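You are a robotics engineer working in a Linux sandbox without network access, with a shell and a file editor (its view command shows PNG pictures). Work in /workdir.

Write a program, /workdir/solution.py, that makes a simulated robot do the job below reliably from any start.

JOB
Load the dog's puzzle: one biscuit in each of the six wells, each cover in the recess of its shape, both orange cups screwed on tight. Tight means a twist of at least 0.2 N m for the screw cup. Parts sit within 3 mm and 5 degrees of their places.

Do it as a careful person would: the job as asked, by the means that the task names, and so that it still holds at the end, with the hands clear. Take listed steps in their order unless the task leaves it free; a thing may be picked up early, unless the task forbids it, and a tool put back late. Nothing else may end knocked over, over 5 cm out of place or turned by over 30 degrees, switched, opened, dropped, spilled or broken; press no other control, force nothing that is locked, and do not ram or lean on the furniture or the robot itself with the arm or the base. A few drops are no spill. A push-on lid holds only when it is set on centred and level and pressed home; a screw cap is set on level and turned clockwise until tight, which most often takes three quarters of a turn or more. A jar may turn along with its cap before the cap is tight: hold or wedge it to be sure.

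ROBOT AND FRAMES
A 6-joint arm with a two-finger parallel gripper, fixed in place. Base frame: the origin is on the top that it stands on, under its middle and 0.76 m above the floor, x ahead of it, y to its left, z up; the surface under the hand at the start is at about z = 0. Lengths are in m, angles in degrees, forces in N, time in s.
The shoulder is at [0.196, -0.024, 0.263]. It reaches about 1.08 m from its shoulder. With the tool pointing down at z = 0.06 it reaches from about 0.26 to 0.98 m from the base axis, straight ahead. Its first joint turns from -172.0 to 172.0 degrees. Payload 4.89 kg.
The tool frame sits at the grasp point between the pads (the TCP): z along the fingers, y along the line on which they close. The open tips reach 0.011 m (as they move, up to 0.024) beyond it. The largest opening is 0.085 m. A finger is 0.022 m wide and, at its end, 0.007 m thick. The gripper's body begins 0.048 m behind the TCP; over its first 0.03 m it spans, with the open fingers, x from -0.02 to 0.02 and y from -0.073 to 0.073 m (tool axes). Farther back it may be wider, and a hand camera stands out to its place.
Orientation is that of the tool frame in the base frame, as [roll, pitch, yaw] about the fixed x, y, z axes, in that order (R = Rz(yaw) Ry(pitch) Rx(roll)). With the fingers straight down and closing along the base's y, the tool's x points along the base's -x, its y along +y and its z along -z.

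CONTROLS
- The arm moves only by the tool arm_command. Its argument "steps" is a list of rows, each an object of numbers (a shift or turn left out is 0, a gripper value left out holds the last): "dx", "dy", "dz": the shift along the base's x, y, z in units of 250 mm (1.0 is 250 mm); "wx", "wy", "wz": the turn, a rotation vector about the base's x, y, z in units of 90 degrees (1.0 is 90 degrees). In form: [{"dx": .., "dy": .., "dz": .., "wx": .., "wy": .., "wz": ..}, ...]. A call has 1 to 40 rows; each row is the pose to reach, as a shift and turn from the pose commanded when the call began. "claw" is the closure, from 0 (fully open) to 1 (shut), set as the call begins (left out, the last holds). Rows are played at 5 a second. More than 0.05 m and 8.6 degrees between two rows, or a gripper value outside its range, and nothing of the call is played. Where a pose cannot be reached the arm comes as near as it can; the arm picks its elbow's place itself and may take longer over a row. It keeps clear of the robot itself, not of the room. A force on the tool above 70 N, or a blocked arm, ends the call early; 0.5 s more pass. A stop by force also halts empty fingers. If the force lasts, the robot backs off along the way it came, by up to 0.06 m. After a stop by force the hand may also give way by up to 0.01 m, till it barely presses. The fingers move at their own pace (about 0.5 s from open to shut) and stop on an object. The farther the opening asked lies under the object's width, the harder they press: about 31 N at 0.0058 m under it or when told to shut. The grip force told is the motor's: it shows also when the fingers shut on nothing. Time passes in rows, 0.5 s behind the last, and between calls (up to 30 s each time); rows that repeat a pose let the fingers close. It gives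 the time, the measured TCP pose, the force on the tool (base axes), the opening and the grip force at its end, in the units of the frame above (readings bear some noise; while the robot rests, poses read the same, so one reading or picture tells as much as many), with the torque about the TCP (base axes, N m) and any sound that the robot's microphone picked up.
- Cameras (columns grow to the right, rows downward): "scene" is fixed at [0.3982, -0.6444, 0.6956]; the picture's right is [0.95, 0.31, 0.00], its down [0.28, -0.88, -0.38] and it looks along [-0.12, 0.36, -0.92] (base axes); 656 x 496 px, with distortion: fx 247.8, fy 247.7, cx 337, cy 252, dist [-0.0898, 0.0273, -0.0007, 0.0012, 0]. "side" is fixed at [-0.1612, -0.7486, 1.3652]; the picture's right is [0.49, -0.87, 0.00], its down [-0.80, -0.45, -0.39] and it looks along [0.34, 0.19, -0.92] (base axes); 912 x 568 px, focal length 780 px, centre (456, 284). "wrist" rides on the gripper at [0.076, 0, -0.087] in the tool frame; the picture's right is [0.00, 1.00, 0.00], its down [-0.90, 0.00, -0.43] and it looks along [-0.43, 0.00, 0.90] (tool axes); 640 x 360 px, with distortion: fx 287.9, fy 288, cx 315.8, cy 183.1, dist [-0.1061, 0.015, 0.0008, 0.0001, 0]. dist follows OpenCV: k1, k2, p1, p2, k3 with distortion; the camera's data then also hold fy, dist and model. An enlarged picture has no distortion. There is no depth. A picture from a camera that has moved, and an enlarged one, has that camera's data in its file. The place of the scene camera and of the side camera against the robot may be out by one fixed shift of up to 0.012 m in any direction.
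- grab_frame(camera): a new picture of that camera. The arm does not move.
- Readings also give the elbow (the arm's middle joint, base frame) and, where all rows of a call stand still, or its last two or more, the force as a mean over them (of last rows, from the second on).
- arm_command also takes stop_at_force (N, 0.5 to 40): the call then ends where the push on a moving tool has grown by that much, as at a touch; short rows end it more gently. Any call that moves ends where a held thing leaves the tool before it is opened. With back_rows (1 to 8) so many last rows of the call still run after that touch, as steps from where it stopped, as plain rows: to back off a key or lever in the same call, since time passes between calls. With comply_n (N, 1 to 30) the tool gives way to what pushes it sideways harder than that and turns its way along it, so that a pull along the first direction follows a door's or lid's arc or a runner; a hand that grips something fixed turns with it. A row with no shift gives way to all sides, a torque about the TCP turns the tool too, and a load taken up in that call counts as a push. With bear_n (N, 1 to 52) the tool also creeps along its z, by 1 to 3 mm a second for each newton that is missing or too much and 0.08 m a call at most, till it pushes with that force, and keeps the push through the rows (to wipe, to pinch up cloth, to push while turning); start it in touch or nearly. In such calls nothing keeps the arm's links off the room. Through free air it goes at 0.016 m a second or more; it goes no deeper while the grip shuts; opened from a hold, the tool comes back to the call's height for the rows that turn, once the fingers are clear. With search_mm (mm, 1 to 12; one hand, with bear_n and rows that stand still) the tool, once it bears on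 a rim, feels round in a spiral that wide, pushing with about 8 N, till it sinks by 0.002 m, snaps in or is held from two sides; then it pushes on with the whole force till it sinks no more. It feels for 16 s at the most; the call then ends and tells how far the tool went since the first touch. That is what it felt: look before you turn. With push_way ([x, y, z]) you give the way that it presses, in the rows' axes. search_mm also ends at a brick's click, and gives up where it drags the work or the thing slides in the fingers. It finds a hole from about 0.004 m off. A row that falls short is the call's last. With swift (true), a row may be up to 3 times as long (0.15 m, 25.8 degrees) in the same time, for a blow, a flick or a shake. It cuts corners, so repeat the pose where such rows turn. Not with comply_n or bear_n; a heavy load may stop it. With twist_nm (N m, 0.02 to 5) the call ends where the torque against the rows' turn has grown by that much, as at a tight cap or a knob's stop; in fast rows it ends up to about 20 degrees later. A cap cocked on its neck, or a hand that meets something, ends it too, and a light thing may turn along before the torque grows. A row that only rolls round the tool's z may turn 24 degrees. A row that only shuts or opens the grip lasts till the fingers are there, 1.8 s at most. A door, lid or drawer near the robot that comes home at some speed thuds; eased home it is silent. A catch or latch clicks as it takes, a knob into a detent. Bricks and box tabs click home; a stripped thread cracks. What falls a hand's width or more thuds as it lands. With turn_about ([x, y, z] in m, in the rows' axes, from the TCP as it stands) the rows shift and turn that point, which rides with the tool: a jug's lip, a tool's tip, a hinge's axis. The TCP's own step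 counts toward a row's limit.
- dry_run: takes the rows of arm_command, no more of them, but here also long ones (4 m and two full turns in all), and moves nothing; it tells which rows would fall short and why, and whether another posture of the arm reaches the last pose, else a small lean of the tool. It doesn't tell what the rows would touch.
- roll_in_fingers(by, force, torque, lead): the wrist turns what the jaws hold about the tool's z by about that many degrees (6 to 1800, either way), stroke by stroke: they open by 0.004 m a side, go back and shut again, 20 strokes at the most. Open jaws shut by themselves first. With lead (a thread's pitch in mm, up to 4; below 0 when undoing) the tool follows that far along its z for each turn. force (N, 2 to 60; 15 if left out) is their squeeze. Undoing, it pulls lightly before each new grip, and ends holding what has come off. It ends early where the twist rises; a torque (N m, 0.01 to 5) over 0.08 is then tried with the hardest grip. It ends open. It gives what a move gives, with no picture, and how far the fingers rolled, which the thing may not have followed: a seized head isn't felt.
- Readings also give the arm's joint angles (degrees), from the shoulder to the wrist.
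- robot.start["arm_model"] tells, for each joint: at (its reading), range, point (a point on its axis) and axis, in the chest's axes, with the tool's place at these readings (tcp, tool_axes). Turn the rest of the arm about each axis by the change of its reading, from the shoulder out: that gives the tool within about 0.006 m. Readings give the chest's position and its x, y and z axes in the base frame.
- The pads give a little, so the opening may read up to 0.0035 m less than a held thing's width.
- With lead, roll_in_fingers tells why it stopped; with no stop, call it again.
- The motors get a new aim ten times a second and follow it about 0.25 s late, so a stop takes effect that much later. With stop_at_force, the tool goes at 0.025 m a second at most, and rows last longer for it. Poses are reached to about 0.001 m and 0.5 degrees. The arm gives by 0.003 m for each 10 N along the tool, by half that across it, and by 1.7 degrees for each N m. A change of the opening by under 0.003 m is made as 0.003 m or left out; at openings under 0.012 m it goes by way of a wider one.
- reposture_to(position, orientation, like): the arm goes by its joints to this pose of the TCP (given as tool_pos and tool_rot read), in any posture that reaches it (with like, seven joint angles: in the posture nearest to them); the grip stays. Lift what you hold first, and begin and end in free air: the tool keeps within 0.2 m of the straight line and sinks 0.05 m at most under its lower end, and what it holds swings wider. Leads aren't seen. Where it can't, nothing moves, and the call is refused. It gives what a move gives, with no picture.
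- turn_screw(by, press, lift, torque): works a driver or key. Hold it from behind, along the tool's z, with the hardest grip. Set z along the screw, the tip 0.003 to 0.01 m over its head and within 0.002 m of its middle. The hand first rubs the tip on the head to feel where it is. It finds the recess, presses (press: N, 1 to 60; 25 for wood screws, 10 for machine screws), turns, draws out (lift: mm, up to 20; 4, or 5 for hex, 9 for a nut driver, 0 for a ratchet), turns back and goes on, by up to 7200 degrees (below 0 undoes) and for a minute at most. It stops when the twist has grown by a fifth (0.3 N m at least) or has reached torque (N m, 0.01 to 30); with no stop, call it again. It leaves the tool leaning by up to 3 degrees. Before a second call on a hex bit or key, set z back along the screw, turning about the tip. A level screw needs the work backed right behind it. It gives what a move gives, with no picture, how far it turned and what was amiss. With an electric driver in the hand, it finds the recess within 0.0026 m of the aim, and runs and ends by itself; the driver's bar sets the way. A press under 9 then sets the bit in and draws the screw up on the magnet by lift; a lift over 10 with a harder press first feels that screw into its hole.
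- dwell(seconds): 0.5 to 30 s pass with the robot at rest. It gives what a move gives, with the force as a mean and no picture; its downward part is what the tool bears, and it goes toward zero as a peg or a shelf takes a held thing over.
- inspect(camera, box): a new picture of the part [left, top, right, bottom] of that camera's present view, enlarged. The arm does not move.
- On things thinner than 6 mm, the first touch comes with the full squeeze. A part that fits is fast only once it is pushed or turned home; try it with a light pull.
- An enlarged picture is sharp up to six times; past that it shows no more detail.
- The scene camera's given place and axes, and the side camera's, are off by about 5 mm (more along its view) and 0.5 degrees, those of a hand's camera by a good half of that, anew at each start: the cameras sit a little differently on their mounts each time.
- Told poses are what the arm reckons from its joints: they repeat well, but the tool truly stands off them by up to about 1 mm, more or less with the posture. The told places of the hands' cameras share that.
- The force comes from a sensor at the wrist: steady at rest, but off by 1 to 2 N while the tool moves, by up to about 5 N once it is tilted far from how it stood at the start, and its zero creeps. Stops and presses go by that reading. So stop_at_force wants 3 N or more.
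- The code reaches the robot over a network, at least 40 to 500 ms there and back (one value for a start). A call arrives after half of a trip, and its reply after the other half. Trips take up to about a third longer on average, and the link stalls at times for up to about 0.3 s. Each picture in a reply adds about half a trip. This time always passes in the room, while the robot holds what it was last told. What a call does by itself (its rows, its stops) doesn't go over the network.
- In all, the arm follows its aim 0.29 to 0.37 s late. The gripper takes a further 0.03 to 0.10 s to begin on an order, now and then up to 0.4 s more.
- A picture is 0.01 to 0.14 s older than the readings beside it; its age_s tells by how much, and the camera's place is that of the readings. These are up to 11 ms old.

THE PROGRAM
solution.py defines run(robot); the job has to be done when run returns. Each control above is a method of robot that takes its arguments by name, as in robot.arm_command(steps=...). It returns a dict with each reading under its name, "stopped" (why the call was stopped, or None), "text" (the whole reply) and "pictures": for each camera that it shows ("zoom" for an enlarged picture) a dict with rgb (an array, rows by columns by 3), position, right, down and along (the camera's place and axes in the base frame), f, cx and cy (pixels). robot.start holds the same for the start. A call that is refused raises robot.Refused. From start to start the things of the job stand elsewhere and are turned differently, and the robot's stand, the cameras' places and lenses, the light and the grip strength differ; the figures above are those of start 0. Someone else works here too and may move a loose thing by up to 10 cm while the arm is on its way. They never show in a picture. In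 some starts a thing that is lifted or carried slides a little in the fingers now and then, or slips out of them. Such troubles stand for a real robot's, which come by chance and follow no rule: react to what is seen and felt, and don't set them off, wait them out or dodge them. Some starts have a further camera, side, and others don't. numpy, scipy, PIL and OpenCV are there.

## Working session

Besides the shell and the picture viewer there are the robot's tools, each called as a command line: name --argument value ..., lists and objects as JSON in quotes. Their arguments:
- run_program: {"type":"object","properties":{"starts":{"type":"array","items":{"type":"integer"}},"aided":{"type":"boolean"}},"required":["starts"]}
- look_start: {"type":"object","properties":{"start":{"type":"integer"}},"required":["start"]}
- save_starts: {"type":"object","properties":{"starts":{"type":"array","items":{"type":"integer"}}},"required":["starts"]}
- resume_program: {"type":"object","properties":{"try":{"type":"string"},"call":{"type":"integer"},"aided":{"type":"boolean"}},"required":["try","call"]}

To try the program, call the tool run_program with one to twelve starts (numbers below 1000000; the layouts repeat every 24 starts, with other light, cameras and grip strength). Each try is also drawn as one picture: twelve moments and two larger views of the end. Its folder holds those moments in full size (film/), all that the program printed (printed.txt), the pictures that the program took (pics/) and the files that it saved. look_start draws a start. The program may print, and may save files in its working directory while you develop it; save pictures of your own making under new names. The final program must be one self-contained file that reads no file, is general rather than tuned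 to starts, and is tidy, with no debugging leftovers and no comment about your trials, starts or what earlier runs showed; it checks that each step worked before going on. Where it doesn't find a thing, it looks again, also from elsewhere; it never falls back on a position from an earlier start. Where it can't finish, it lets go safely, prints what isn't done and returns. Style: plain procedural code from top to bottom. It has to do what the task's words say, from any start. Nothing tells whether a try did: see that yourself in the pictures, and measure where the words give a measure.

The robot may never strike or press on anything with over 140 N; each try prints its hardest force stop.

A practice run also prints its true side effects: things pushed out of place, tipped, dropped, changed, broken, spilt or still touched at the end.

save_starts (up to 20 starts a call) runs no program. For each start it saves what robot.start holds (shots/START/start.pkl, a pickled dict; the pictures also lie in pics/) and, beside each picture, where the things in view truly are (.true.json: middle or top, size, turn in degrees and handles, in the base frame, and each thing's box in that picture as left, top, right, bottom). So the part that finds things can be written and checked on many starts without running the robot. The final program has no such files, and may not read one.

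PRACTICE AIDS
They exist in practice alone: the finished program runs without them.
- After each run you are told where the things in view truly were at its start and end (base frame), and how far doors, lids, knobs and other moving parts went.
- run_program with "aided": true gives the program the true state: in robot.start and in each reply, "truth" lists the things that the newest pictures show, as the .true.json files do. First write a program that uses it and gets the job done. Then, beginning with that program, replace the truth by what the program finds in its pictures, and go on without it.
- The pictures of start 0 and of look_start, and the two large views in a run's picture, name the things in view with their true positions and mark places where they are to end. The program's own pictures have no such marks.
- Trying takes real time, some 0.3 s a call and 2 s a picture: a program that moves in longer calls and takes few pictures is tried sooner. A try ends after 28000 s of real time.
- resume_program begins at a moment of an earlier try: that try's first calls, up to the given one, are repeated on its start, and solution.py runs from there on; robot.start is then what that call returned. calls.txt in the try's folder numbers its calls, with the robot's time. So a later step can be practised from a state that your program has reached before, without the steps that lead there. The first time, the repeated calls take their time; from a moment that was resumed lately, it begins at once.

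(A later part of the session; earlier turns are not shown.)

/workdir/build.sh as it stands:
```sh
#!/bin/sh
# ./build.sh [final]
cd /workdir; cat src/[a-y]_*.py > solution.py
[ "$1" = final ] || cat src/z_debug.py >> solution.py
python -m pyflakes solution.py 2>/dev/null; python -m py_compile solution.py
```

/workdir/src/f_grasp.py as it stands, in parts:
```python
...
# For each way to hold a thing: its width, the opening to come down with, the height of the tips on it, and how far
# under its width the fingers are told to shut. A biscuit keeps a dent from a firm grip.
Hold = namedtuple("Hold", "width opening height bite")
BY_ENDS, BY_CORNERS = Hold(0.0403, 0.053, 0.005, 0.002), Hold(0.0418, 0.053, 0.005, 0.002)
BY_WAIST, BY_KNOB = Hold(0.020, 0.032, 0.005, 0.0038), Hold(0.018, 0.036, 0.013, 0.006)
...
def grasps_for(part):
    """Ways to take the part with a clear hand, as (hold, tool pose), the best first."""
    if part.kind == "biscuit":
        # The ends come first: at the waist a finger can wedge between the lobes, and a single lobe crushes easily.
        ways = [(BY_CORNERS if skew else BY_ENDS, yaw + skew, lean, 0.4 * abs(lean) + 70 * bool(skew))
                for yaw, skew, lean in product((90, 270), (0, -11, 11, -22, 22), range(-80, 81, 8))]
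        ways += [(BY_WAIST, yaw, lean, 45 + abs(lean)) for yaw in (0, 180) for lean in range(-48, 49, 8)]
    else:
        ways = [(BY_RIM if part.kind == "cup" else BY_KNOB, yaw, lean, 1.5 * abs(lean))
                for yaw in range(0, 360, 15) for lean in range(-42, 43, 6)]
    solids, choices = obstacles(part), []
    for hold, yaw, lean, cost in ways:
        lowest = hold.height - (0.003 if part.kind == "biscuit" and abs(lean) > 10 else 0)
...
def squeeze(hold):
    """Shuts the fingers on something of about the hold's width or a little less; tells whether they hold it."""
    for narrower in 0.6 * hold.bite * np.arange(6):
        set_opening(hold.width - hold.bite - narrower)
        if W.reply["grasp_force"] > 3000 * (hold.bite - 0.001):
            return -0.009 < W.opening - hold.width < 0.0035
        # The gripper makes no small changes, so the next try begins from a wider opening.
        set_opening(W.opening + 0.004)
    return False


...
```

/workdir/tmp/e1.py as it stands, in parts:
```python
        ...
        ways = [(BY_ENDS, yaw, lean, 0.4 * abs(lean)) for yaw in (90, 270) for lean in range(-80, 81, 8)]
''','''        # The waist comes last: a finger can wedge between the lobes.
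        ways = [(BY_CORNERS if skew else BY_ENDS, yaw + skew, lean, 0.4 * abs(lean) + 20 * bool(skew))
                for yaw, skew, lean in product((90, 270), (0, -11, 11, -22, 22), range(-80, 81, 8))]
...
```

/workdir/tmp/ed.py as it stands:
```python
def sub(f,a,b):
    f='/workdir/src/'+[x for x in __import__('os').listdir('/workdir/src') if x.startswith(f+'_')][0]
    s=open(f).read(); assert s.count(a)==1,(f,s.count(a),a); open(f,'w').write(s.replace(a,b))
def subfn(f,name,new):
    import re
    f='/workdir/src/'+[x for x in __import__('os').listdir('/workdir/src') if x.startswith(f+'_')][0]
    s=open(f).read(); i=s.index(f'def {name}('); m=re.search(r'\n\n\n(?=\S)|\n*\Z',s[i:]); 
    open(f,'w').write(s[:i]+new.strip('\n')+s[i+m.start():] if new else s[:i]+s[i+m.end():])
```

```bash
cd /workdir; python - <<'E'
import numpy as np,glob
A=[]
for f in sorted(glob.glob('runs/024_*/trials.txt')):
    a=np.loadtxt(f); print(f,len(a))
    for i,r in enumerate(a):
        if r[8]: print('  ',i,r)
    A.append(a)
A=np.vstack(A); A=A[(A[:,1]>33)&(A[:,1]<41)]
for wide in (12.7,5):
    for bite in (1.3,2,2.8,3.7):
        for off in (0,1):
            s=A[(A[:,2]==wide)&(A[:,3]==bite)&(A[:,4]==off)]
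            print(wide,bite,off,len(s),int(s[:,8].sum()),np.percentile(s[:,6],[10,50,90]).round(1))
E
```

```text
runs/024_start111/trials.txt 192
   60 [ 1.  40.3  5.   1.3  0.  39.1  0.6  1.   1.  39.3]
   89 [ 2.  40.3 12.7  1.3  0.  39.6  1.8  1.   1.  39.3]
   109 [ 3.  40.3  5.   1.3  1.  40.   1.6  1.   1.  39.5]
   154 [ 4.  40.3 12.7  1.3  1.  39.6  0.8  1.   1.  39.5]
runs/024_start113/trials.txt 32
   3 [ 0.  40.3  5.   1.3  1.  39.9  2.1  1.   1.  39.9]
runs/024_start123/trials.txt 96
   19 [ 0.  40.3  5.   1.3  1.  41.   0.   1.   1.  38. ]
   36 [ 2.  40.3 12.7  1.3  0.  40.7  0.   1.   1.  37.6]
   47 [ 2.  37.6  5.   1.3  1.  36.5  0.4  1.   1.  36.1]
   57 [ 2.  36.1 12.7  1.3  0.  35.3  1.9  1.   1.  35. ]
   91 [ 3.  40.3 12.7  1.3  1.  40.3  0.1  1.   1.  36.9]
12.7 1.3 0 20 3 [1.2 2.6 4.1]
12.7 1.3 1 20 2 [1.1 3.  4.1]
12.7 2 0 20 0 [3.3 4.2 6.3]
12.7 2 1 20 0 [3.5 4.4 6.5]
12.7 2.8 0 20 0 [4.9 7.1 9.6]
12.7 2.8 1 20 0 [ 5.1  7.2 10.1]
12.7 3.7 0 20 0 [ 7.6  8.6 14.2]
12.7 3.7 1 20 0 [ 7.7  8.6 14.4]
5 1.3 0 20 1 [2.2 2.9 4.2]
5 1.3 1 20 4 [1.3 2.4 3.8]
5 2 0 20 0 [3.4 4.6 6.6]
5 2 1 20 0 [3.  4.1 6. ]
5 2.8 0 20 0 [ 5.4  6.6 10.9]
5 2.8 1 20 0 [5.4 6.3 9.4]
5 3.7 0 20 0 [ 8.   8.2 12.7]
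5 3.7 1 20 0 [ 7.9  9.  13.8]
```

```bash
cd /workdir; python - <<'E'
import numpy as np,glob
np.set_printoptions(linewidth=250)
for f in sorted(glob.glob('runs/024_*/trials.txt')):
    a=np.loadtxt(f); print(f)
    for b in np.unique(a[:,0]):
        s=a[a[:,0]==b]
        print(' '.join(f"{r[3]:.0f}:{r[5]:.1f}{'!' if r[8] else ''}" for r in s))
E
cd tmp; ls ../runs/023_start125/pics | head -60 | tr '\n' ' '
```

```text
runs/024_start111/trials.txt
3:40.0 4:40.0 4:40.0 3:40.0 2:40.0 1:40.0 2:40.0 3:40.0 1:39.6 4:39.6 4:39.1 2:39.6 2:39.6 1:39.6 2:39.6 4:39.1 1:39.6 4:39.1 3:39.6 3:39.6 4:39.1 4:39.1 1:39.6 2:39.6 1:40.0 1:39.6 2:39.6 3:39.6 1:39.6 3:39.6 2:39.6 3:39.6
1:40.5 3:40.0 2:40.0 1:40.5 2:40.0 1:40.0 4:40.0 4:40.0 2:40.0 4:40.0 1:40.0 3:40.0 4:40.0 2:40.0 3:40.0 1:40.5 4:40.0 4:39.6 1:40.0 4:40.0 2:40.0 4:40.0 3:40.0 1:40.0 3:40.0 3:40.0 2:40.0 3:40.0 1:39.1! 3:39.1 2:39.1 2:39.1
2:40.0 4:39.6 1:40.0 2:40.5 4:39.6 1:40.0 2:40.0 3:40.0 1:40.5 4:40.0 3:40.0 3:40.0 4:40.0 3:40.0 2:40.0 2:40.0 4:39.6 3:40.0 4:40.0 2:40.0 4:40.0 2:40.0 3:40.0 3:40.0 4:39.6 1:39.6! 1:39.6 2:39.1 1:39.6 1:39.6 1:39.6 3:39.1
4:40.0 3:40.0 2:40.0 1:40.0 1:40.0 2:40.0 1:40.5 1:40.5 2:40.0 4:40.0 4:40.0 2:40.0 4:40.0 1:40.0! 1:40.0 3:39.6 3:39.6 2:39.6 4:39.6 4:39.1 2:39.6 1:40.0 2:39.6 4:39.1 2:39.6 3:39.6 1:39.6 3:39.6 3:39.6 4:39.6 3:39.6 3:40.0
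4:40.0 2:40.0 1:40.0 1:40.0 2:40.0 4:39.6 2:40.0 1:40.0 3:40.0 3:40.0 4:40.0 4:40.0 1:40.0 1:40.0 3:40.0 4:39.6 3:40.0 2:40.0 1:40.0 2:40.5 4:40.0 3:40.0 2:40.0 2:40.0 1:40.0 4:40.5 1:39.6! 3:39.6 4:39.1 3:39.6 3:39.6 2:40.0
3:40.0 2:40.7 2:40.5 1:40.5 3:40.5 3:40.5 4:40.0 2:40.5 1:40.5 1:40.5 2:40.5 1:40.5 3:40.5 2:40.5 4:40.0 4:40.0 2:40.0 3:40.0 3:40.0 4:40.0 4:40.0 4:40.0 4:40.0 3:40.0 1:40.5 3:40.0 1:40.5 1:40.0 4:39.6 2:40.5 1:40.5 2:40.0
runs/024_start113/trials.txt
3:39.9 3:39.9 4:39.5 1:39.9! 2:39.9 2:39.9 3:39.9 3:39.9 1:39.9 2:39.9 4:39.5 1:39.9 4:39.5 1:39.9 3:39.9 2:39.5 4:39.5 1:39.9 3:39.5 4:39.5 1:39.9 2:39.9 1:39.9 4:39.5 2:39.9 2:39.9 2:39.5 3:39.5 3:39.5 4:39.5 4:39.5 1:39.9
runs/024_start123/trials.txt
3:39.9 1:40.3 3:39.9 1:39.9 2:39.9 3:39.9 4:39.5 2:39.9 2:39.9 3:39.9 2:40.3 4:39.5 1:39.9 3:39.5 4:39.5 4:39.5 1:40.3 3:39.5 2:39.9 1:41.0! 1:38.0 1:38.0 4:37.6 4:37.6 2:38.0 3:37.6 4:37.6 4:37.6 2:38.0 2:38.0 1:38.0 3:38.0
2:39.9 4:39.5 4:39.5 2:39.9 1:40.7! 4:37.2 3:37.2 3:37.2 4:37.2 2:37.6 4:37.2 1:37.6 4:37.2 2:37.6 2:37.2 1:36.5! 3:36.1 2:36.1 1:36.1 3:36.1 3:36.1 3:36.1 4:35.7 2:36.1 3:35.7 1:35.3! 1:35.3 3:35.0 2:35.0 1:35.3 1:35.3 4:35.0
1:39.9 4:39.5 2:39.9 3:39.9 2:39.9 3:39.9 4:39.9 4:39.5 4:39.5 3:39.5 2:39.9 2:39.9 2:39.9 1:39.9 3:39.9 2:39.9 3:39.9 3:39.5 3:39.5 1:39.9 4:39.5 4:39.5 4:39.9 1:40.3 1:40.3 1:39.9 2:39.9 1:40.3! 3:36.5 1:36.9 4:36.5 2:36.5
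000_scene.json 000_scene.png 000_side.json 000_side.png 000_wrist.json 000_wrist.png 003_wrist.json 003_wrist.png 006_wrist.json 006_wrist.png 008_wrist.json 008_wrist.png 011_wrist.json 011_wrist.png 016_wrist.json 016_wrist.png 019_wrist.json 019_wrist.png 023_wrist.json 023_wrist.png 027_wrist.json 027_wrist.png 030_wrist.json 030_wrist.png 035_wrist.json 035_wrist.png 039_zoom.json 039_zoom.png 042_zoom.json 042_zoom.png 048_zoom.json 048_zoom.png 079_zoom.json 079_zoom.png 084_zoom.json 084_zoom.png 088_zoom.json 088_zoom.png 092_zoom.json 092_zoom.png 112_zoom.json 112_zoom.png 116_zoom.json 116_zoom.png 120_zoom.json 120_zoom.png 124_zoom.json 124_zoom.png 143_zoom.json 143_zoom.png 147_zoom.json 147_zoom.png 151_zoom.json 151_zoom.png 155_zoom.json 155_zoom.png 173_zoom.json 173_zoom.png 178_zoom.json 178_zoom.png 
```

```bash
cd /workdir/tmp; python - <<'E'
from ed import *
sub('f',"""        # The ends come first: at the waist a finger can wedge between the lobes, and a single lobe crushes easily.
        ways = [(BY_CORNERS if skew else BY_ENDS, yaw + skew, lean, 0.4 * abs(lean) + 70 * bool(skew))""",
"""        # The waist comes last: a finger can wedge between the lobes.
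        ways = [(BY_CORNERS if skew else BY_ENDS, yaw + skew, lean, 0.4 * abs(lean) + 20 * bool(skew))""")
sub('f',"0.6 * hold.bite * np.arange(6)","0.8 * hold.bite * np.arange(4)")
sub('f',"3000 * (hold.bite - 0.001)","1500 * hold.bite")
sub('f',"Hold(0.0403, 0.053, 0.005, 0.002), Hold(0.0418, 0.053, 0.005, 0.002)","Hold(0.0403, 0.053, 0.005, 0.0028), Hold(0.0416, 0.053, 0.005, 0.0028)")
sub('f',"A biscuit keeps a dent from a firm grip.","A biscuit is held gently, but more firmly than just grazed.")
E
cd ..; ./build.sh
```

```text
(no output)
```

run_program --starts '[146,147,148,149,150,151,152,153]' --aided true

```text
start 146: the program ran to its end; ended at 771 s after 371 calls; force stops 0; side effects: none; picture: runs/025_start146/film.png
truly, at the start (base frame, m): dog puzzle middle [0.58, -0.35, 0.024], turned 180.0 degrees; bone biscuit middle [0.8, -0.238, 0.011], turned 12.0 degrees; bone biscuit middle [0.751, -0.341, 0.012], turned 105.0 degrees; bone biscuit middle [0.874, -0.253, 0.016], turned 92.0 degrees; bone biscuit middle [0.934, -0.295, 0.016], turned 4.0 degrees; bone biscuit middle [1.05, -0.241, 0.006], turned 157.0 degrees; bone biscuit middle [0.896, -0.363, 0.016], turned 169.0 degrees; square cover middle [0.175, -0.298, 0.026], turned 180.0 degrees; pentagon cover middle [0.365, -0.437, 0.026], turned 95.0 degrees; round cover middle [0.333, -0.206, 0.016], turned 98.0 degrees; hexagon cover middle [0.175, -0.402, 0.026], turned 180.0 degrees; screw cup middle [0.375, -0.298, 0.022], turned 180.0 degrees; screw cup middle [0.216, -0.474, 0.018], turned -2.0 degrees; cover board middle [0.275, -0.35, 0.005], turned 180.0 degrees; leaflet middle [0.687, -0.594, 0.133], turned -179.0 degrees
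truly, at the end (base frame, m): dog puzzle middle [0.577, -0.344, 0.024], turned -180.0 degrees; bone biscuit middle [0.666, -0.387, 0.015], turned 4.0 degrees; bone biscuit middle [0.666, -0.298, 0.015], turned 97.0 degrees; bone biscuit middle [0.578, -0.388, 0.015], turned 66.0 degrees; bone biscuit middle [0.49, -0.39, 0.015], turned -25.0 degrees; bone biscuit middle [0.578, -0.299, 0.015], turned 118.0 degrees; bone biscuit middle [0.488, -0.299, 0.015], turned 152.0 degrees; square cover middle [0.665, -0.387, 0.045], turned -90.0 degrees; pentagon cover middle [0.486, -0.39, 0.045], turned 109.0 degrees; round cover middle [0.664, -0.298, 0.045], turned 108.0 degrees; hexagon cover middle [0.489, -0.299, 0.045], turned -119.0 degrees; screw cup middle [0.576, -0.299, 0.048], turned 39.0 degrees; screw cup middle [0.577, -0.389, 0.048], turned -141.0 degrees; leaflet middle [0.687, -0.594, 0.133], turned -179.0 degrees; cover board middle [0.275, -0.35, 0.005], turned -180.0 degrees; biscuit board middle [0.885, -0.35, 0.005], turned -180.0 degrees
The puzzle is loaded.

start 147: the program ran to its end; ended at 708 s after 407 calls; force stops 0; side effects: none; picture: runs/025_start147/film.png
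truly, at the start (base frame, m): dog puzzle middle [0.369, 0.074, 0.024], turned 141.0 degrees; bone biscuit middle [0.118, 0.168, 0.006], turned -57.0 degrees; bone biscuit middle [0.09, 0.41, 0.012], turned -43.0 degrees; bone biscuit middle [0.175, 0.376, 0.016], turned -35.0 degrees; bone biscuit middle [0.052, 0.311, 0.016], turned -6.0 degrees; bone biscuit middle [0.136, 0.323, 0.016], turned 160.0 degrees; bone biscuit middle [0.002, 0.35, 0.006], turned -87.0 degrees; square cover middle [0.476, -0.185, 0.016], turned 130.0 degrees; pentagon cover middle [0.633, 0.001, 0.026], turned -39.0 degrees; round cover middle [0.587, -0.129, 0.026], turned -146.0 degrees; hexagon cover middle [0.726, -0.158, 0.026], turned -45.0 degrees; screw cup middle [0.511, -0.09, 0.022], turned -45.0 degrees; screw cup middle [0.655, -0.087, 0.022], turned -45.0 degrees; leaflet middle [0.585, 0.299, 0.133], turned -43.0 degrees; cover board middle [0.619, -0.124, 0.005], turned -45.0 degrees
truly, at the end (base frame, m): dog puzzle middle [0.369, 0.074, 0.024], turned 142.0 degrees; bone biscuit middle [0.271, 0.095, 0.015], turned -83.0 degrees; bone biscuit middle [0.397, 0.109, 0.015], turned -94.0 degrees; bone biscuit middle [0.343, 0.039, 0.015], turned -96.0 degrees; bone biscuit middle [0.468, 0.054, 0.015], turned -96.0 degrees; bone biscuit middle [0.412, -0.017, 0.015], turned 90.0 degrees; bone biscuit middle [0.329, 0.166, 0.015], turned -156.0 degrees; square cover middle [0.41, -0.016, 0.045], turned 142.0 degrees; pentagon cover middle [0.272, 0.097, 0.045], turned -2.0 degrees; round cover middle [0.466, 0.055, 0.045], turned -129.0 degrees; hexagon cover middle [0.328, 0.164, 0.045], turned 22.0 degrees; screw cup middle [0.341, 0.039, 0.048], turned 124.0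 degrees; screw cup middle [0.397, 0.109, 0.048], turned 142.0 degrees; leaflet middle [0.585, 0.299, 0.133], turned -43.0 degrees; biscuit board middle [0.187, 0.308, 0.005], turned -45.0 degrees; cover board middle [0.619, -0.124, 0.005], turned -45.0 degrees
At the round well: the biscuit is no longer where it was.
The puzzle is loaded.

start 148: the program ran to its end; ended at 872 s after 417 calls; force stops 0; side effects: none; picture: runs/025_start148/film.png
truly, at the start (base frame, m): dog puzzle middle [0.51, -0.354, 0.024], turned -179.0 degrees; bone biscuit middle [0.042, -0.255, 0.006], turned 115.0 degrees; bone biscuit middle [0.312, -0.361, 0.016], turned -52.0 degrees; bone biscuit middle [0.252, -0.233, 0.016], turned -169.0 degrees; bone biscuit middle [0.316, -0.3, 0.016], turned 103.0 degrees; bone biscuit middle [0.162, -0.361, 0.015], turned -66.0 degrees; bone biscuit middle [0.107, -0.348, 0.016], turned -133.0 degrees; square cover middle [0.925, -0.302, 0.026], turned 0.0 degrees; pentagon cover middle [0.766, -0.397, 0.016], turned -174.0 degrees; round cover middle [0.825, -0.302, 0.026], turned 0.0 degrees; hexagon cover middle [0.925, -0.198, 0.026], turned 0.0 degrees; screw cup middle [0.705, -0.289, 0.022], turned 23.0 degrees; screw cup middle [0.766, -0.174, 0.022], turned -149.0 degrees; pillar candle middle [0.609, 0.18, 0.067], turned 2.0 degrees; pepper mill middle [0.524, 0.183, 0.09], turned 100.0 degrees; pillar candle middle [0.696, 0.177, 0.047], turned -1.0 degrees
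truly, at the end (base frame, m): dog puzzle middle [0.509, -0.353, 0.024], turned -180.0 degrees; bone biscuit middle [0.597, -0.309, 0.015], turned 178.0 degrees; bone biscuit middle [0.509, -0.309, 0.015], turned -22.0 degrees; bone biscuit middle [0.509, -0.399, 0.015], turned -146.0 degrees; bone biscuit middle [0.421, -0.399, 0.015], turned 125.0 degrees; bone biscuit middle [0.421, -0.309, 0.015], turned -26.0 degrees; bone biscuit middle [0.599, -0.399, 0.015], turned -90.0 degrees; square cover middle [0.598, -0.398, 0.045], turned 0.0 degrees; pentagon cover middle [0.421, -0.402, 0.045], turned -180.0 degrees; round cover middle [0.597, -0.308, 0.045], turned -8.0 degrees; hexagon cover middle [0.421, -0.308, 0.045], turned -60.0 degrees; screw cup middle [0.509, -0.398, 0.048], turned -175.0 degrees; screw cup middle [0.509, -0.308, 0.048], turned 6.0 degrees; leaflet middle [0.463, -0.001, 0.133], turned -7.0 degrees
The puzzle is loaded.

start 149: the program ran to its end; ended at 906 s after 448 calls; force stops 0; side effects: none; picture: runs/025_start149/film.png
truly, at the start (base frame, m): dog puzzle middle [0.256, -0.508, 0.024], turned 155.0 degrees; bone biscuit middle [0.247, -0.084, 0.016], turned 38.0 degrees; bone biscuit middle [0.224, -0.151, 0.012], turned -47.0 degrees; bone biscuit middle [0.413, -0.085, 0.016], turned 14.0 degrees; bone biscuit middle [0.223, -0.228, 0.012], turned -170.0 degrees; bone biscuit middle [0.381, -0.163, 0.016], turned 131.0 degrees; bone biscuit middle [0.325, -0.264, 0.016], turned 59.0 degrees; square cover middle [0.202, -0.807, 0.016], turned -42.0 degrees; pentagon cover middle [0.405, -0.725, 0.026], turned -90.0 degrees; round cover middle [0.298, -0.825, 0.026], turned -90.0 degrees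; hexagon cover middle [0.402, -0.925, 0.026], turned -90.0 degrees; screw cup middle [0.314, -0.744, 0.022], turned 8.0 degrees; screw cup middle [0.402, -0.825, 0.022], turned -90.0 degrees
truly, at the end (base frame, m): dog puzzle middle [0.256, -0.506, 0.024], turned 150.0 degrees; bone biscuit middle [0.234, -0.545, 0.015], turned 2.0 degrees; bone biscuit middle [0.314, -0.587, 0.015], turned -67.0 degrees; bone biscuit middle [0.201, -0.422, 0.015], turned -27.0 degrees; bone biscuit middle [0.358, -0.514, 0.015], turned -145.0 degrees; bone biscuit middle [0.279, -0.466, 0.015], turned 104.0 degrees; bone biscuit middle [0.156, -0.502, 0.015], turned 35.0 degrees; square cover middle [0.31, -0.588, 0.045], turned -30.0 degrees; pentagon cover middle [0.16, -0.504, 0.045], turned -138.0 degrees; round cover middle [0.355, -0.51, 0.045], turned -82.0 degrees; hexagon cover middle [0.202, -0.423, 0.045], turned -150.0 degrees; screw cup middle [0.279, -0.467, 0.048], turned -170.0 degrees; screw cup middle [0.234, -0.545, 0.048], turned 95.0 degrees; cover board middle [0.35, -0.825, 0.005], turned -90.0 degrees; leaflet middle [0.615, -0.476, 0.133], turned -93.0 degrees; biscuit board middle [0.338, -0.18, 0.005], turned -90.0 degrees
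At the hexagon well: the fingers missed the biscuit.
The puzzle is loaded.

start 150: the program ran to its end; ended at 831 s after 444 calls; force stops 0; side effects: none; picture: runs/025_start150/film.png
truly, at the start (base frame, m): dog puzzle middle [0.58, 0.156, 0.024], turned 45.0 degrees; bone biscuit middle [0.297, -0.106, 0.016], turned 91.0 degrees; bone biscuit middle [0.445, -0.115, 0.016], turned -27.0 degrees; bone biscuit middle [0.285, -0.174, 0.012], turned 52.0 degrees; bone biscuit middle [0.501, -0.109, 0.006], turned 134.0 degrees; bone biscuit middle [0.351, -0.158, 0.016], turned 85.0 degrees; bone biscuit middle [0.539, -0.071, 0.006], turned 16.0 degrees; square cover middle [0.709, 0.469, 0.021], turned -43.0 degrees; pentagon cover middle [0.645, 0.384, 0.023], turned -44.0 degrees; round cover middle [0.847, 0.212, 0.016], turned 69.0 degrees; hexagon cover middle [0.829, 0.479, 0.026], turned 45.0 degrees; screw cup middle [0.813, 0.311, 0.022], turned -5.0 degrees; screw cup middle [0.759, 0.408, 0.022], turned 45.0 degrees; biscuit board middle [0.364, -0.06, 0.005], turned 45.0 degrees
truly, at the end (base frame, m): dog puzzle middle [0.578, 0.155, 0.024], turned 45.0 degrees; bone biscuit middle [0.609, 0.25, 0.015], turned 169.0 degrees; bone biscuit middle [0.611, 0.121, 0.015], turned 16.0 degrees; bone biscuit middle [0.673, 0.185, 0.015], turned 139.0 degrees; bone biscuit middle [0.544, 0.188, 0.015], turned 164.0 degrees; bone biscuit middle [0.483, 0.124, 0.015], turned 137.0 degrees; bone biscuit middle [0.547, 0.061, 0.015], turned 50.0 degrees; square cover middle [0.484, 0.125, 0.045], turned -46.0 degrees; pentagon cover middle [0.612, 0.249, 0.045], turned -99.0 degrees; round cover middle [0.548, 0.062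, 0.045], turned 58.0 degrees; hexagon cover middle [0.672, 0.185, 0.045], turned -15.0 degrees; screw cup middle [0.61, 0.123, 0.048], turned 164.0 degrees; screw cup middle [0.546, 0.187, 0.048], turned -127.0 degrees; leaflet middle [0.375, 0.282, 0.133], turned 44.0 degrees
The puzzle is loaded.

start 151: the program ran to its end; ended at 762 s after 405 calls; force stops 0; side effects: none; picture: runs/025_start151/film.png
truly, at the start (base frame, m): dog puzzle middle [0.507, -0.36, 0.024], turned -4.0 degrees; bone biscuit middle [0.044, -0.41, 0.006], turned 0.0 degrees; bone biscuit middle [0.144, -0.382, 0.016], turned -56.0 degrees; bone biscuit middle [0.111, -0.313, 0.016], turned 104.0 degrees; bone biscuit middle [0.236, -0.381, 0.016], turned -82.0 degrees; bone biscuit middle [0.198, -0.495, 0.006], turned 111.0 degrees; bone biscuit middle [0.292, -0.35, 0.016], turned -180.0 degrees; square cover middle [0.925, -0.402, 0.026], turned 0.0 degrees; pentagon cover middle [0.725, -0.295, 0.026], turned 0.0 degrees; round cover middle [0.809, -0.299, 0.026], turned 85.0 degrees; hexagon cover middle [0.925, -0.298, 0.026], turned 0.0 degrees; screw cup middle [0.764, -0.376, 0.022], turned 5.0 degrees; screw cup middle [0.793, -0.487, 0.012], turned -168.0 degrees; pillar candle middle [0.608, 0.085, 0.067], turned 0.0 degrees; pepper mill middle [0.52, 0.085, 0.09], turned 100.0 degrees; pillar candle middle [0.698, 0.082, 0.047], turned -6.0 degrees
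truly, at the end (base frame, m): dog puzzle middle [0.507, -0.358, 0.024], turned -5.0 degrees; bone biscuit middle [0.503, -0.403, 0.015], turned 63.0 degrees; bone biscuit middle [0.591, -0.41, 0.015], turned 2.0 degrees; bone biscuit middle [0.598, -0.323, 0.015], turned 176.0 degrees; bone biscuit middle [0.423, -0.306, 0.015], turned -60.0 degrees; bone biscuit middle [0.51, -0.313, 0.015], turned 149.0 degrees; bone biscuit middle [0.415, -0.395, 0.015], turned 179.0 degrees; square cover middle [0.423, -0.306, 0.045], turned -95.0 degrees; pentagon cover middle [0.598, -0.317, 0.045], turned -5.0 degrees; round cover middle [0.415, -0.396, 0.045], turned 39.0 degrees; hexagon cover middle [0.591, -0.41, 0.045], turned -5.0 degrees; screw cup middle [0.511, -0.313, 0.048], turned 133.0 degrees; screw cup middle [0.503, -0.403, 0.048], turned -1.0 degrees; leaflet middle [0.442, -0.133, 0.133], turned 1.0 degrees
The puzzle is loaded.

start 152: the simulator could not run this start; take another

start 153: the program ran to its end; ended at 810 s after 411 calls; force stops 0; side effects: none; picture: runs/025_start153/film.png
truly, at the start (base frame, m): dog puzzle middle [0.52, -0.35, 0.024], turned 0.0 degrees; bone biscuit middle [0.059, -0.406, 0.006], turned 120.0 degrees; bone biscuit middle [0.15, -0.387, 0.016], turned -41.0 degrees; bone biscuit middle [0.272, -0.423, 0.016], turned 147.0 degrees; bone biscuit middle [0.125, -0.28, 0.016], turned 18.0 degrees; bone biscuit middle [0.107, -0.492, 0.006], turned 103.0 degrees; bone biscuit middle [0.221, -0.351, 0.016], turned 18.0 degrees; square cover middle [0.713, -0.492, 0.016], turned 9.0 degrees; pentagon cover middle [0.725, -0.294, 0.026], turned 0.0 degrees; round cover middle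 [0.825, -0.402, 0.026], turned 0.0 degrees; hexagon cover middle [0.925, -0.298, 0.026], turned 0.0 degrees; screw cup middle [0.725, -0.402, 0.022], turned 0.0 degrees; screw cup middle [0.825, -0.298, 0.022], turned 0.0 degrees; leaflet middle [0.466, -0.13, 0.133], turned 0.0 degrees; pepper mill middle [0.522, 0.054, 0.09], turned 104.0 degrees; pillar candle middle [0.608, 0.085, 0.067], turned 0.0 degrees
truly, at the end (base frame, m): dog puzzle middle [0.519, -0.348, 0.024], turned 0.0 degrees; bone biscuit middle [0.608, -0.393, 0.015], turned -176.0 degrees; bone biscuit middle [0.431, -0.389, 0.015], turned 1.0 degrees; bone biscuit middle [0.431, -0.303, 0.015], turned -177.0 degrees; bone biscuit middle [0.519, -0.393, 0.015], turned 64.0 degrees; bone biscuit middle [0.607, -0.303, 0.015], turned 153.0 degrees; bone biscuit middle [0.519, -0.304, 0.015], turned 64.0 degrees; square cover middle [0.431, -0.303, 0.045], turned 0.0 degrees; pentagon cover middle [0.607, -0.3, 0.045], turned 1.0 degrees; round cover middle [0.431, -0.393, 0.045], turned -18.0 degrees; hexagon cover middle [0.608, -0.392, 0.045], turned 0.0 degrees; screw cup middle [0.519, -0.303, 0.048], turned -180.0 degrees; screw cup middle [0.519, -0.393, 0.048], turned 158.0 degrees; leaflet middle [0.467, -0.128, 0.133], turned 1.0 degrees
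The puzzle is loaded.
```

```bash
cd /workdir; for d in runs/025_*; do echo "== $d"; grep -E 'FAILED|!!|END|REFUSED' $d/log.txt | sed -E 's/tool_pos.*(opening)/\1/' | cut -c1-230; grep top_over $d/log.txt | awk '{printf "%s ", $NF}'; echo; done; grep -B32 'FAILED' runs/025_start149/log.txt | cut -c1-200
```

```text
== runs/025_start146
  !! #127 arm_command opening: 0.0129 grasp_force: 9.3 the tool went since the first touch: [-0.0007, 0.0026, -0.0275] stopped in row 3: it sank and bears again, or is held from two sides; the commanded pose is now the measured on
  !! #262 arm_command opening: 0.0171 grasp_force: 19.1 the tool went since the first touch: [0.0008, 0.0014, -0.0045] stopped in row 3: it sank and bears again, or is held from two sides; the commanded pose is now the measured on
  !! #318 roll_in_fingers opening: 0.0718 grasp_force: 0.1 fingers rolled: 504.0 strokes: 5 stopped: the twist at the wrist rose to the torque asked for
  !! #356 roll_in_fingers opening: 0.073 grasp_force: 0.1 fingers rolled: 465.0 strokes: 5 stopped: the twist at the wrist rose to the torque asked for
 END robot 770.7 real 1100 cpu 58 calls 371 pics 89
0.0 0.1 0.1 -1.0 -0.0 -0.4 
== runs/025_start147
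   FAILED take the biscuit is no longer where it was
  !! #310 arm_command opening: 0.0173 grasp_force: 15.5 the tool went since the first touch: [-0.0006, -0.0018, -0.0005] stopped in row 3: it sank and bears again, or is held from two sides; the commanded pose is now the measured 
  !! #341 roll_in_fingers opening: 0.0728 grasp_force: 0.1 fingers rolled: 553.0 strokes: 5 stopped: the twist at the wrist rose to the torque asked for
  !! #393 roll_in_fingers opening: 0.0724 grasp_force: 0.1 fingers rolled: 463.0 strokes: 5 stopped: the twist at the wrist rose to the torque asked for
 END robot 708.4 real 1159 cpu 64 calls 407 pics 100
0.0 -0.5 -0.7 0.2 -0.2 -0.5 
== runs/025_start148
  !! #265 arm_command opening: 0.0171 grasp_force: 16.6 the tool went since the first touch: [0.0001, 0.0007, -0.0061] stopped in row 3: it sank and bears again, or is held from two sides; the commanded pose is now the measured on
  !! #316 arm_command opening: 0.0171 grasp_force: 17.0 the tool went since the first touch: [-0.0007, 0.0023, -0.0003] stopped in row 3: it sank and bears again, or is held from two sides; the commanded pose is now the measured o
  !! #347 roll_in_fingers opening: 0.0721 grasp_force: 0.1 fingers rolled: 506.0 strokes: 5 stopped: the twist at the wrist rose to the torque asked for
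  !! #384 roll_in_fingers opening: 0.0724 grasp_force: 0.2 fingers rolled: 516.0 strokes: 5 stopped: the twist at the wrist rose to the torque asked for
 END robot 872.2 real 1226 cpu 65 calls 417 pics 100
0.5 -0.0 0.2 0.6 0.0 0.1 
== runs/025_start149
   FAILED take the fingers missed the biscuit
  !! #285 arm_command opening: 0.0172 grasp_force: 24.3 the tool went since the first touch: [-0.0006, 0.0018, -0.0003] stopped in row 3: it sank and bears again, or is held from two sides; the commanded pose is now the measured o
  !! #311 arm_command opening: 0.0172 grasp_force: 25.5 the tool went since the first touch: [-0.0007, 0.001, -0.0002] stopped in row 3: it sank and bears again, or is held from two sides; the commanded pose is now the measured on
  !! #337 arm_command opening: 0.0172 grasp_force: 24.3 the tool went since the first touch: [0.0004, 0.001, -0.0002] stopped in row 3: it sank and bears again, or is held from two sides; the commanded pose is now the measured one
  !! #363 arm_command opening: 0.0172 grasp_force: 24.7 the tool went since the first touch: [-0.0002, 0.0005, -0.0053] stopped in row 3: it sank and bears again, or is held from two sides; the commanded pose is now the measured o
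  !! #394 roll_in_fingers opening: 0.0724 grasp_force: 0.1 fingers rolled: 519.0 strokes: 5 stopped: the twist at the wrist rose to the torque asked for
  !! #433 roll_in_fingers opening: 0.0715 grasp_force: 0.0 fingers rolled: 503.0 strokes: 6 stopped: the twist at the wrist rose to the torque asked for
 END robot 906.0 real 1346 cpu 85 calls 448 pics 116
-0.3 -0.1 -0.0 -0.1 0.1 0.1 
== runs/025_start150
  !! #370 roll_in_fingers opening: 0.0727 grasp_force: 0.0 fingers rolled: 484.0 strokes: 5 stopped: the twist at the wrist rose to the torque asked for
  !! #409 roll_in_fingers opening: 0.0716 grasp_force: 0.1 fingers rolled: 517.0 strokes: 6 stopped: the twist at the wrist rose to the torque asked for
 END robot 830.6 real 1169 cpu 71 calls 444 pics 111
-0.5 0.1 -0.2 0.2 -0.3 -0.5 
== runs/025_start151
  !! #226 arm_command opening: 0.0172 grasp_force: 21.6 the tool went since the first touch: [0.0, 0.0002, -0.0059] hardest press of base, trunk or arm so far: 42 N stopped in row 3: it sank and bears again, or is held from two si
  !! #252 arm_command opening: 0.0172 grasp_force: 22.4 the tool went since the first touch: [-0.0015, 0.0, -0.0001] hardest press of base, trunk or arm so far: 42 N stopped in row 3: it sank and bears again, or is held from two s
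  !! #303 arm_command opening: 0.0172 grasp_force: 21.8 the tool went since the first touch: [0.0002, 0.0, -0.0052] hardest press of base, trunk or arm so far: 42 N stopped in row 3: it sank and bears again, or is held from two si
  !! #334 roll_in_fingers opening: 0.0728 grasp_force: 0.2 hardest press of base, trunk or arm so far: 42 N fingers rolled: 543.0 strokes: 5 stopped: the twist at the wrist rose to the torque asked for
  !! #371 roll_in_fingers opening: 0.0724 grasp_force: 0.1 hardest press of base, trunk or arm so far: 42 N fingers rolled: 512.0 strokes: 5 stopped: the twist at the wrist rose to the torque asked for
 END robot 762.1 real 1181 cpu 64 calls 405 pics 96
0.0 -0.6 -0.5 -0.7 0.1 -0.6 
== runs/025_start153
  !! #230 arm_command opening: 0.0172 grasp_force: 20.1 the tool went since the first touch: [-0.0014, 0.0002, -0.0006] stopped in row 3: it sank and bears again, or is held from two sides; the commanded pose is now the measured o
  !! #306 arm_command opening: 0.0172 grasp_force: 20.3 the tool went since the first touch: [-0.0005, 0.0001, -0.0063] stopped in row 3: it sank and bears again, or is held from two sides; the commanded pose is now the measured o
  !! #337 roll_in_fingers opening: 0.0722 grasp_force: 0.0 fingers rolled: 473.0 strokes: 5 stopped: the twist at the wrist rose to the torque asked for
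  !! #379 roll_in_fingers opening: 0.0729 grasp_force: 0.0 fingers rolled: 506.0 strokes: 6 stopped: the twist at the wrist rose to the torque asked for
 END robot 810.3 real 1246 cpu 65 calls 411 pics 99
0.2 -0.4 -0.0 -0.4 -0.2 -0.1 
   [377s #201] survey [417.4 -80.3   0. ] 0.2
    look_at True [-15.9   0.4   0.1  -0.9 -15.  -93.3]
    note_parts bis(415,-85 0.71) cup(315,-742 0.80) cup(400,-825 0.80) hex(403,-924 0.79) pen(402,-724 0.78) rou(299,-824 0.77) bis(189,-598 0.31)
    -> survey True
    search biscuit (v205) (<413.3 -83.8 4.3 y14.8 t4.0>,0.614)
    refine biscuit (<414.4 -84.0 9.9 y14.4 t1.0>,0.8235)
    search biscuit (v205) (<414.3 -84.3 0.0 y14.4 t0.0>,0.4281)
    refine biscuit (<414.2 -84.2 0.0 y14.3 t0.0>,0.6765)
   measure_part True
   look_at True [-40.1   0.3   0.1 -13.5   6.7 -26. ]
    search biscuit (v205,v208) (<414.4 -84.0 9.9 y14.4 t0.0>,0.751)
    refine biscuit (<414.2 -84.1 10.1 y14.4 t0.1>,0.9032)
    search biscuit (v205,v208) (<414.2 -84.3 0.0 y14.2 t0.0>,0.2759)
    refine biscuit (<413.6 -84.0 0.0 y14.7 t0.0>,0.5887)
   measure_part True
   approach (ends,<414.2 -84.1 37.7 y104.4 t0.1>) [-34.9   0.3   0.   -0.   -0.   40.6]
    search biscuit (v205,v208,v211) (<414.2 -84.1 10.1 y14.4 t0.1>,0.5374)
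    refine biscuit (<414.2 -84.1 10.1 y14.4 t0.1>,0.6389)
    search biscuit (v205,v208,v211) (<414.3 -84.2 0.0 y14.3 t0.0>,0.1947)
    refine biscuit (<413.6 -84.0 0.0 y14.7 t0.0>,0.4)
   measure_part True
   approach (ends,<414.2 -84.0 37.7 y104.4 t0.1>) [-34.9   0.3   0.   -0.1  -0.1  40.7]
   feel_to False goal <414.2 -84.0 37.7 y104.4 t0.1> at <414.2 -84.0 37.7 y104.4 t0.1> F [0.1, -0.3, 0.5]
   set_opening 0.0375 -> 0.0372 0.1N
   set_opening 0.0412 -> 0.0411 0.0N
   set_opening 0.0353 -> 0.0352 0.0N
   set_opening 0.0392 -> 0.0392 0.0N
   set_opening 0.0330 -> 0.0332 0.0N
   set_opening 0.0372 -> 0.0372 0.1N
   set_opening 0.0308 -> 0.0312 0.1N
   set_opening 0.0352 -> 0.0352 0.0N
   set_opening 0.0530 -> 0.0532 0.2N
   FAILED take the fingers missed the biscuit
```

View /workdir/runs/025_start149/film.png

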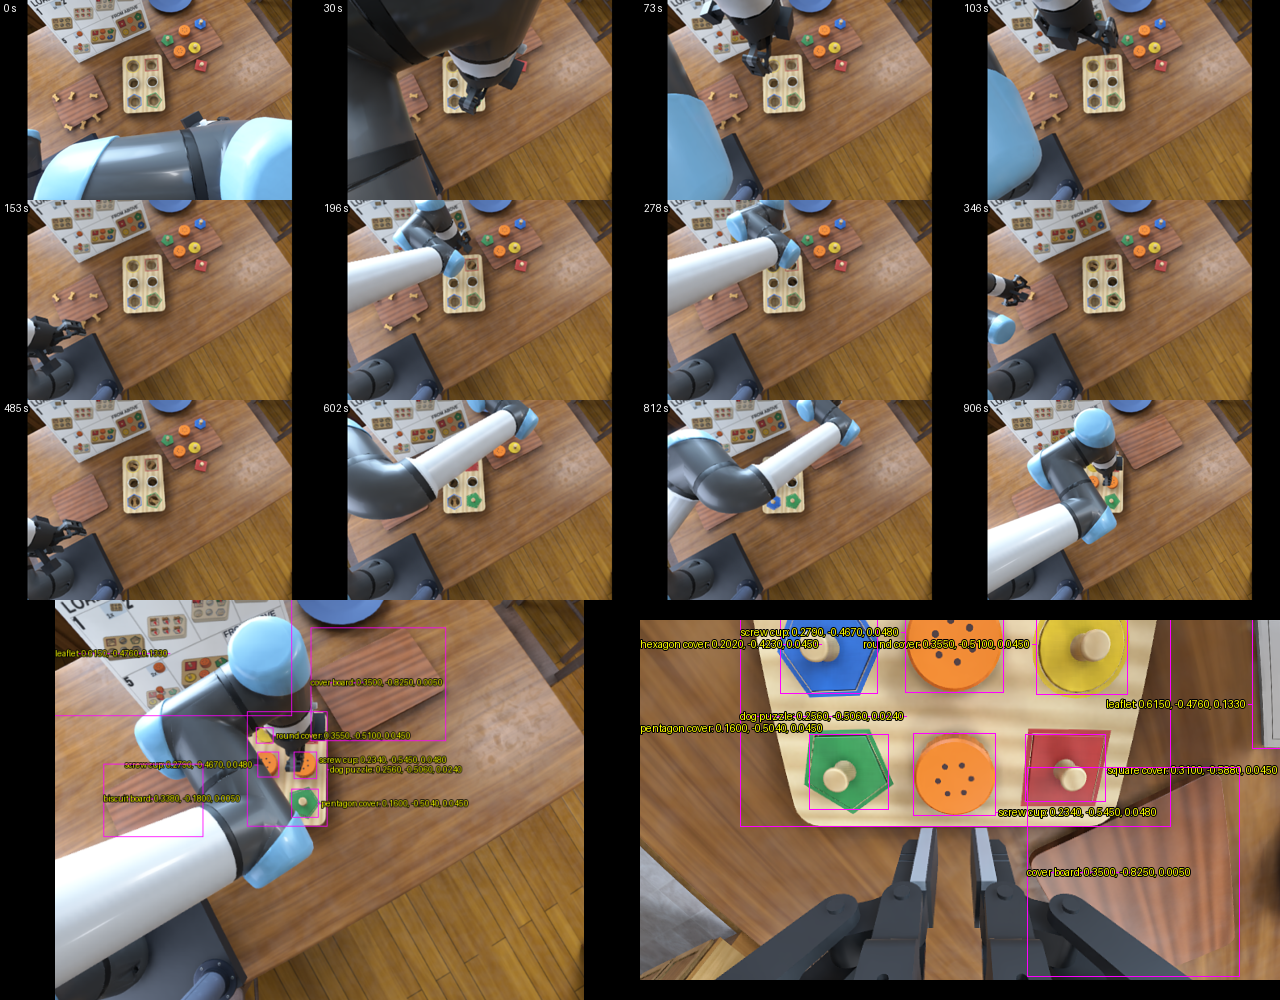

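```bash
cd /workdir; grep -l 'hardest press' runs/*/log.txt | while read f; do echo $f $(grep -o 'hardest press[^N]*N' $f | tail -1); done; sed -n 1,60p runs/025_start151/log.txt | cut -c1-220
```

```text
runs/014_start51/log.txt hardest press of base, trunk or arm so far: 37 N
runs/018_start103/log.txt hardest press of base, trunk or arm so far: 32 N
runs/019_start128/log.txt hardest press of base, trunk or arm so far: 37 N
runs/025_start151/log.txt hardest press of base, trunk or arm so far: 42 N
 [0s #0] find_scene
  search puzzle sketch (v3,v5,v7,v9) (<511.3 -348.2 0.0 y-3.5 t0.0>,0.4686)
  search puzzle (v3,v5,v7,v9) (<514.0 -352.1 0.0 y-5.3 t0.0>,0.3482)
  search puzzle (v3,v5,v7,v9) (<509.9 -350.4 0.0 y172.3 t0.0>,0.09853)
  refine puzzle (<511.0 -356.1 0.0 y-3.5 t0.0>,0.8506)
  search card (v3,v5,v7,v9) (<444.5 -229.0 0.0 y1.3 t0.0>,0.5258)
  refine card (<444.5 -227.6 0.0 y0.9 t0.0>,0.5976)
 [18s #9] make_room
  [18s #9] survey [ 841.  -350.7    0. ] 0.36
   look_at True [-34.6   0.8   0.3 -14.8   2.7 170. ]
    refine large board (<826.2 -352.1 0.0 y0.1 t0.0>,0.5455)
    refine plate (<872.5 -60.5 0.0 y-5.0 t0.0>,0.5278)
   note_parts cup(792,-487 0.81) hex(924,-299 0.80) cup(762,-379 0.80) rou(809,-301 0.78) pen(726,-300 0.77) squ(923,-402 0.75)
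   -> survey True
  look_at True [-46.7   0.5   0.4  20.    7.1  63.8]
  look_at True [-71.1   0.4   0.4  23.7  19.    6.6]
  search card (v15,v18) (<441.2 -230.9 0.0 y0.7 t0.0>,0.4276)
  refine card (<442.0 -230.9 0.0 y0.8 t0.0>,0.5263)
  [40s #18] slide_card <521.9 -225.8 0.0 y0.8 t0.0>
   look_at True [-48.5   0.5   0.4  20.2   6.7  32.6]
   look_at True [-71.7   0.4   0.4  23.7  19.    6.5]
   search card (v21,v24) (<442.0 -230.9 0.0 y0.8 t0.0>,0.4467)
   refine card (<442.1 -230.5 0.0 y1.0 t0.0>,0.5441)
   feel_to False goal <439.6 -80.2 262.5 y-179.0 t29.5> at <439.6 -80.2 262.5 y-179.0 t29.5> F [-0.8, -0.5, -0.3]
   set_opening 0.0000 -> 0.0028 33.8N
   feel_to False goal <519.4 -75.5 262.5 y-179.0 t29.5> at <519.4 -75.5 262.5 y-179.0 t29.5> F [-1.7, 0.1, -0.8]
   set_opening 0.0350 -> 0.0348 0.0N
   look_at True [-41.3   0.5   0.4  19.8   7.7  35.5]
   look_at True [-61.3   0.4   0.4  21.6  21.4  12.7]
   search card (v34,v37) (<520.8 -226.3 0.0 y0.5 t0.0>,0.4443)
   refine card (<521.3 -225.9 0.0 y0.6 t0.0>,0.5448)
 [79s #37] calibrate_camera
  look_at True [ -52.     0.6    0.3    0.    -0.  -163.7]
  look_at True [ -50.7    0.5    0.1    0.    -0.  -162.4]
  look_at True [-55.2   0.6   0.1   0.   -0.   73.1]
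  look_at True [-49.4   0.6   0.1   0.   -0.  -41.2]
  refine puzzle (<506.3 -360.7 0.0 y-3.4 t0.0>,0.9718)
  refine puzzle (<506.3 -360.7 0.0 y-3.4 t0.0>,0.9741)
 [104s #50] survey [ 836.3 -357.3    0. ] 0.36
  look_at True [-26.1   0.9   0.3  -0.4 -15.  -91.4]
   refine large board (<823.8 -351.9 0.0 y0.2 t0.0>,0.6304)
  note_parts cup(758,-381 0.82) hex(924,-299 0.80) rou(808,-301 0.78) pen(723,-299 0.77) squ(924,-403 0.74) cup(792,-487 0.81)
  -> survey True
 [109s #53] survey [ 176.3 -364.1    0. ] 0.36
  look_at True [-75.4   0.4   0.3  -0.8 -15.  -93.2]
   refine small board (<214.1 -350.1 0.0 y0.1 t0.0>,0.7391)
  note_parts bis(110,-314 0.70) bis(141,-383 0.69) bis(237,-380 0.67) bis(198,-495 0.67) bis(290,-350 0.65) bis(45,-411 0.62) cup(758,-381 0.82) cup(792,-487 0.81) hex(924,-299 0.80) rou(808,-301 0.78) pen(723,-299 0.77)
  -> survey True
 [122s #57] load_biscuit pentagon
  [122s #57] take biscuit
   [122s #57] survey [ 110.1 -313.8   10. ] 0.2
    look_at True [-84.7   0.3   0.1  -1.  -15.  -93.9]
    note_parts bis(109,-315 0.77) bis(144,-382 0.74) bis(198,-494 0.68) bis(44,-410 0.67) cup(758,-381 0.82) cup(792,-487 0.81) hex(924,-299 0.80) rou(808,-301 0.78) pen(723,-299 0.77) squ(924,-403 0.74) bis(237,-380 0.6
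    -> survey True
    search biscuit (v61) (<111.5 -312.7 10.5 y104.5 t5.0>,0.7826)
    refine biscuit (<110.8 -313.0 10.1 y104.5 t1.5>,0.8235)
    search biscuit (v61) (<110.8 -313.5 10.0 y104.5 t0.0>,0.7931)
    refine biscuit (<110.8 -313.3 10.0 y104.5 t0.0>,0.8235)
   measure_part True
   approach (ends,<112.4 -312.9 38.9 y-165.5 t8.0>) [ -99.5    0.3    0.    -3.3   -7.3 -114.1]
```

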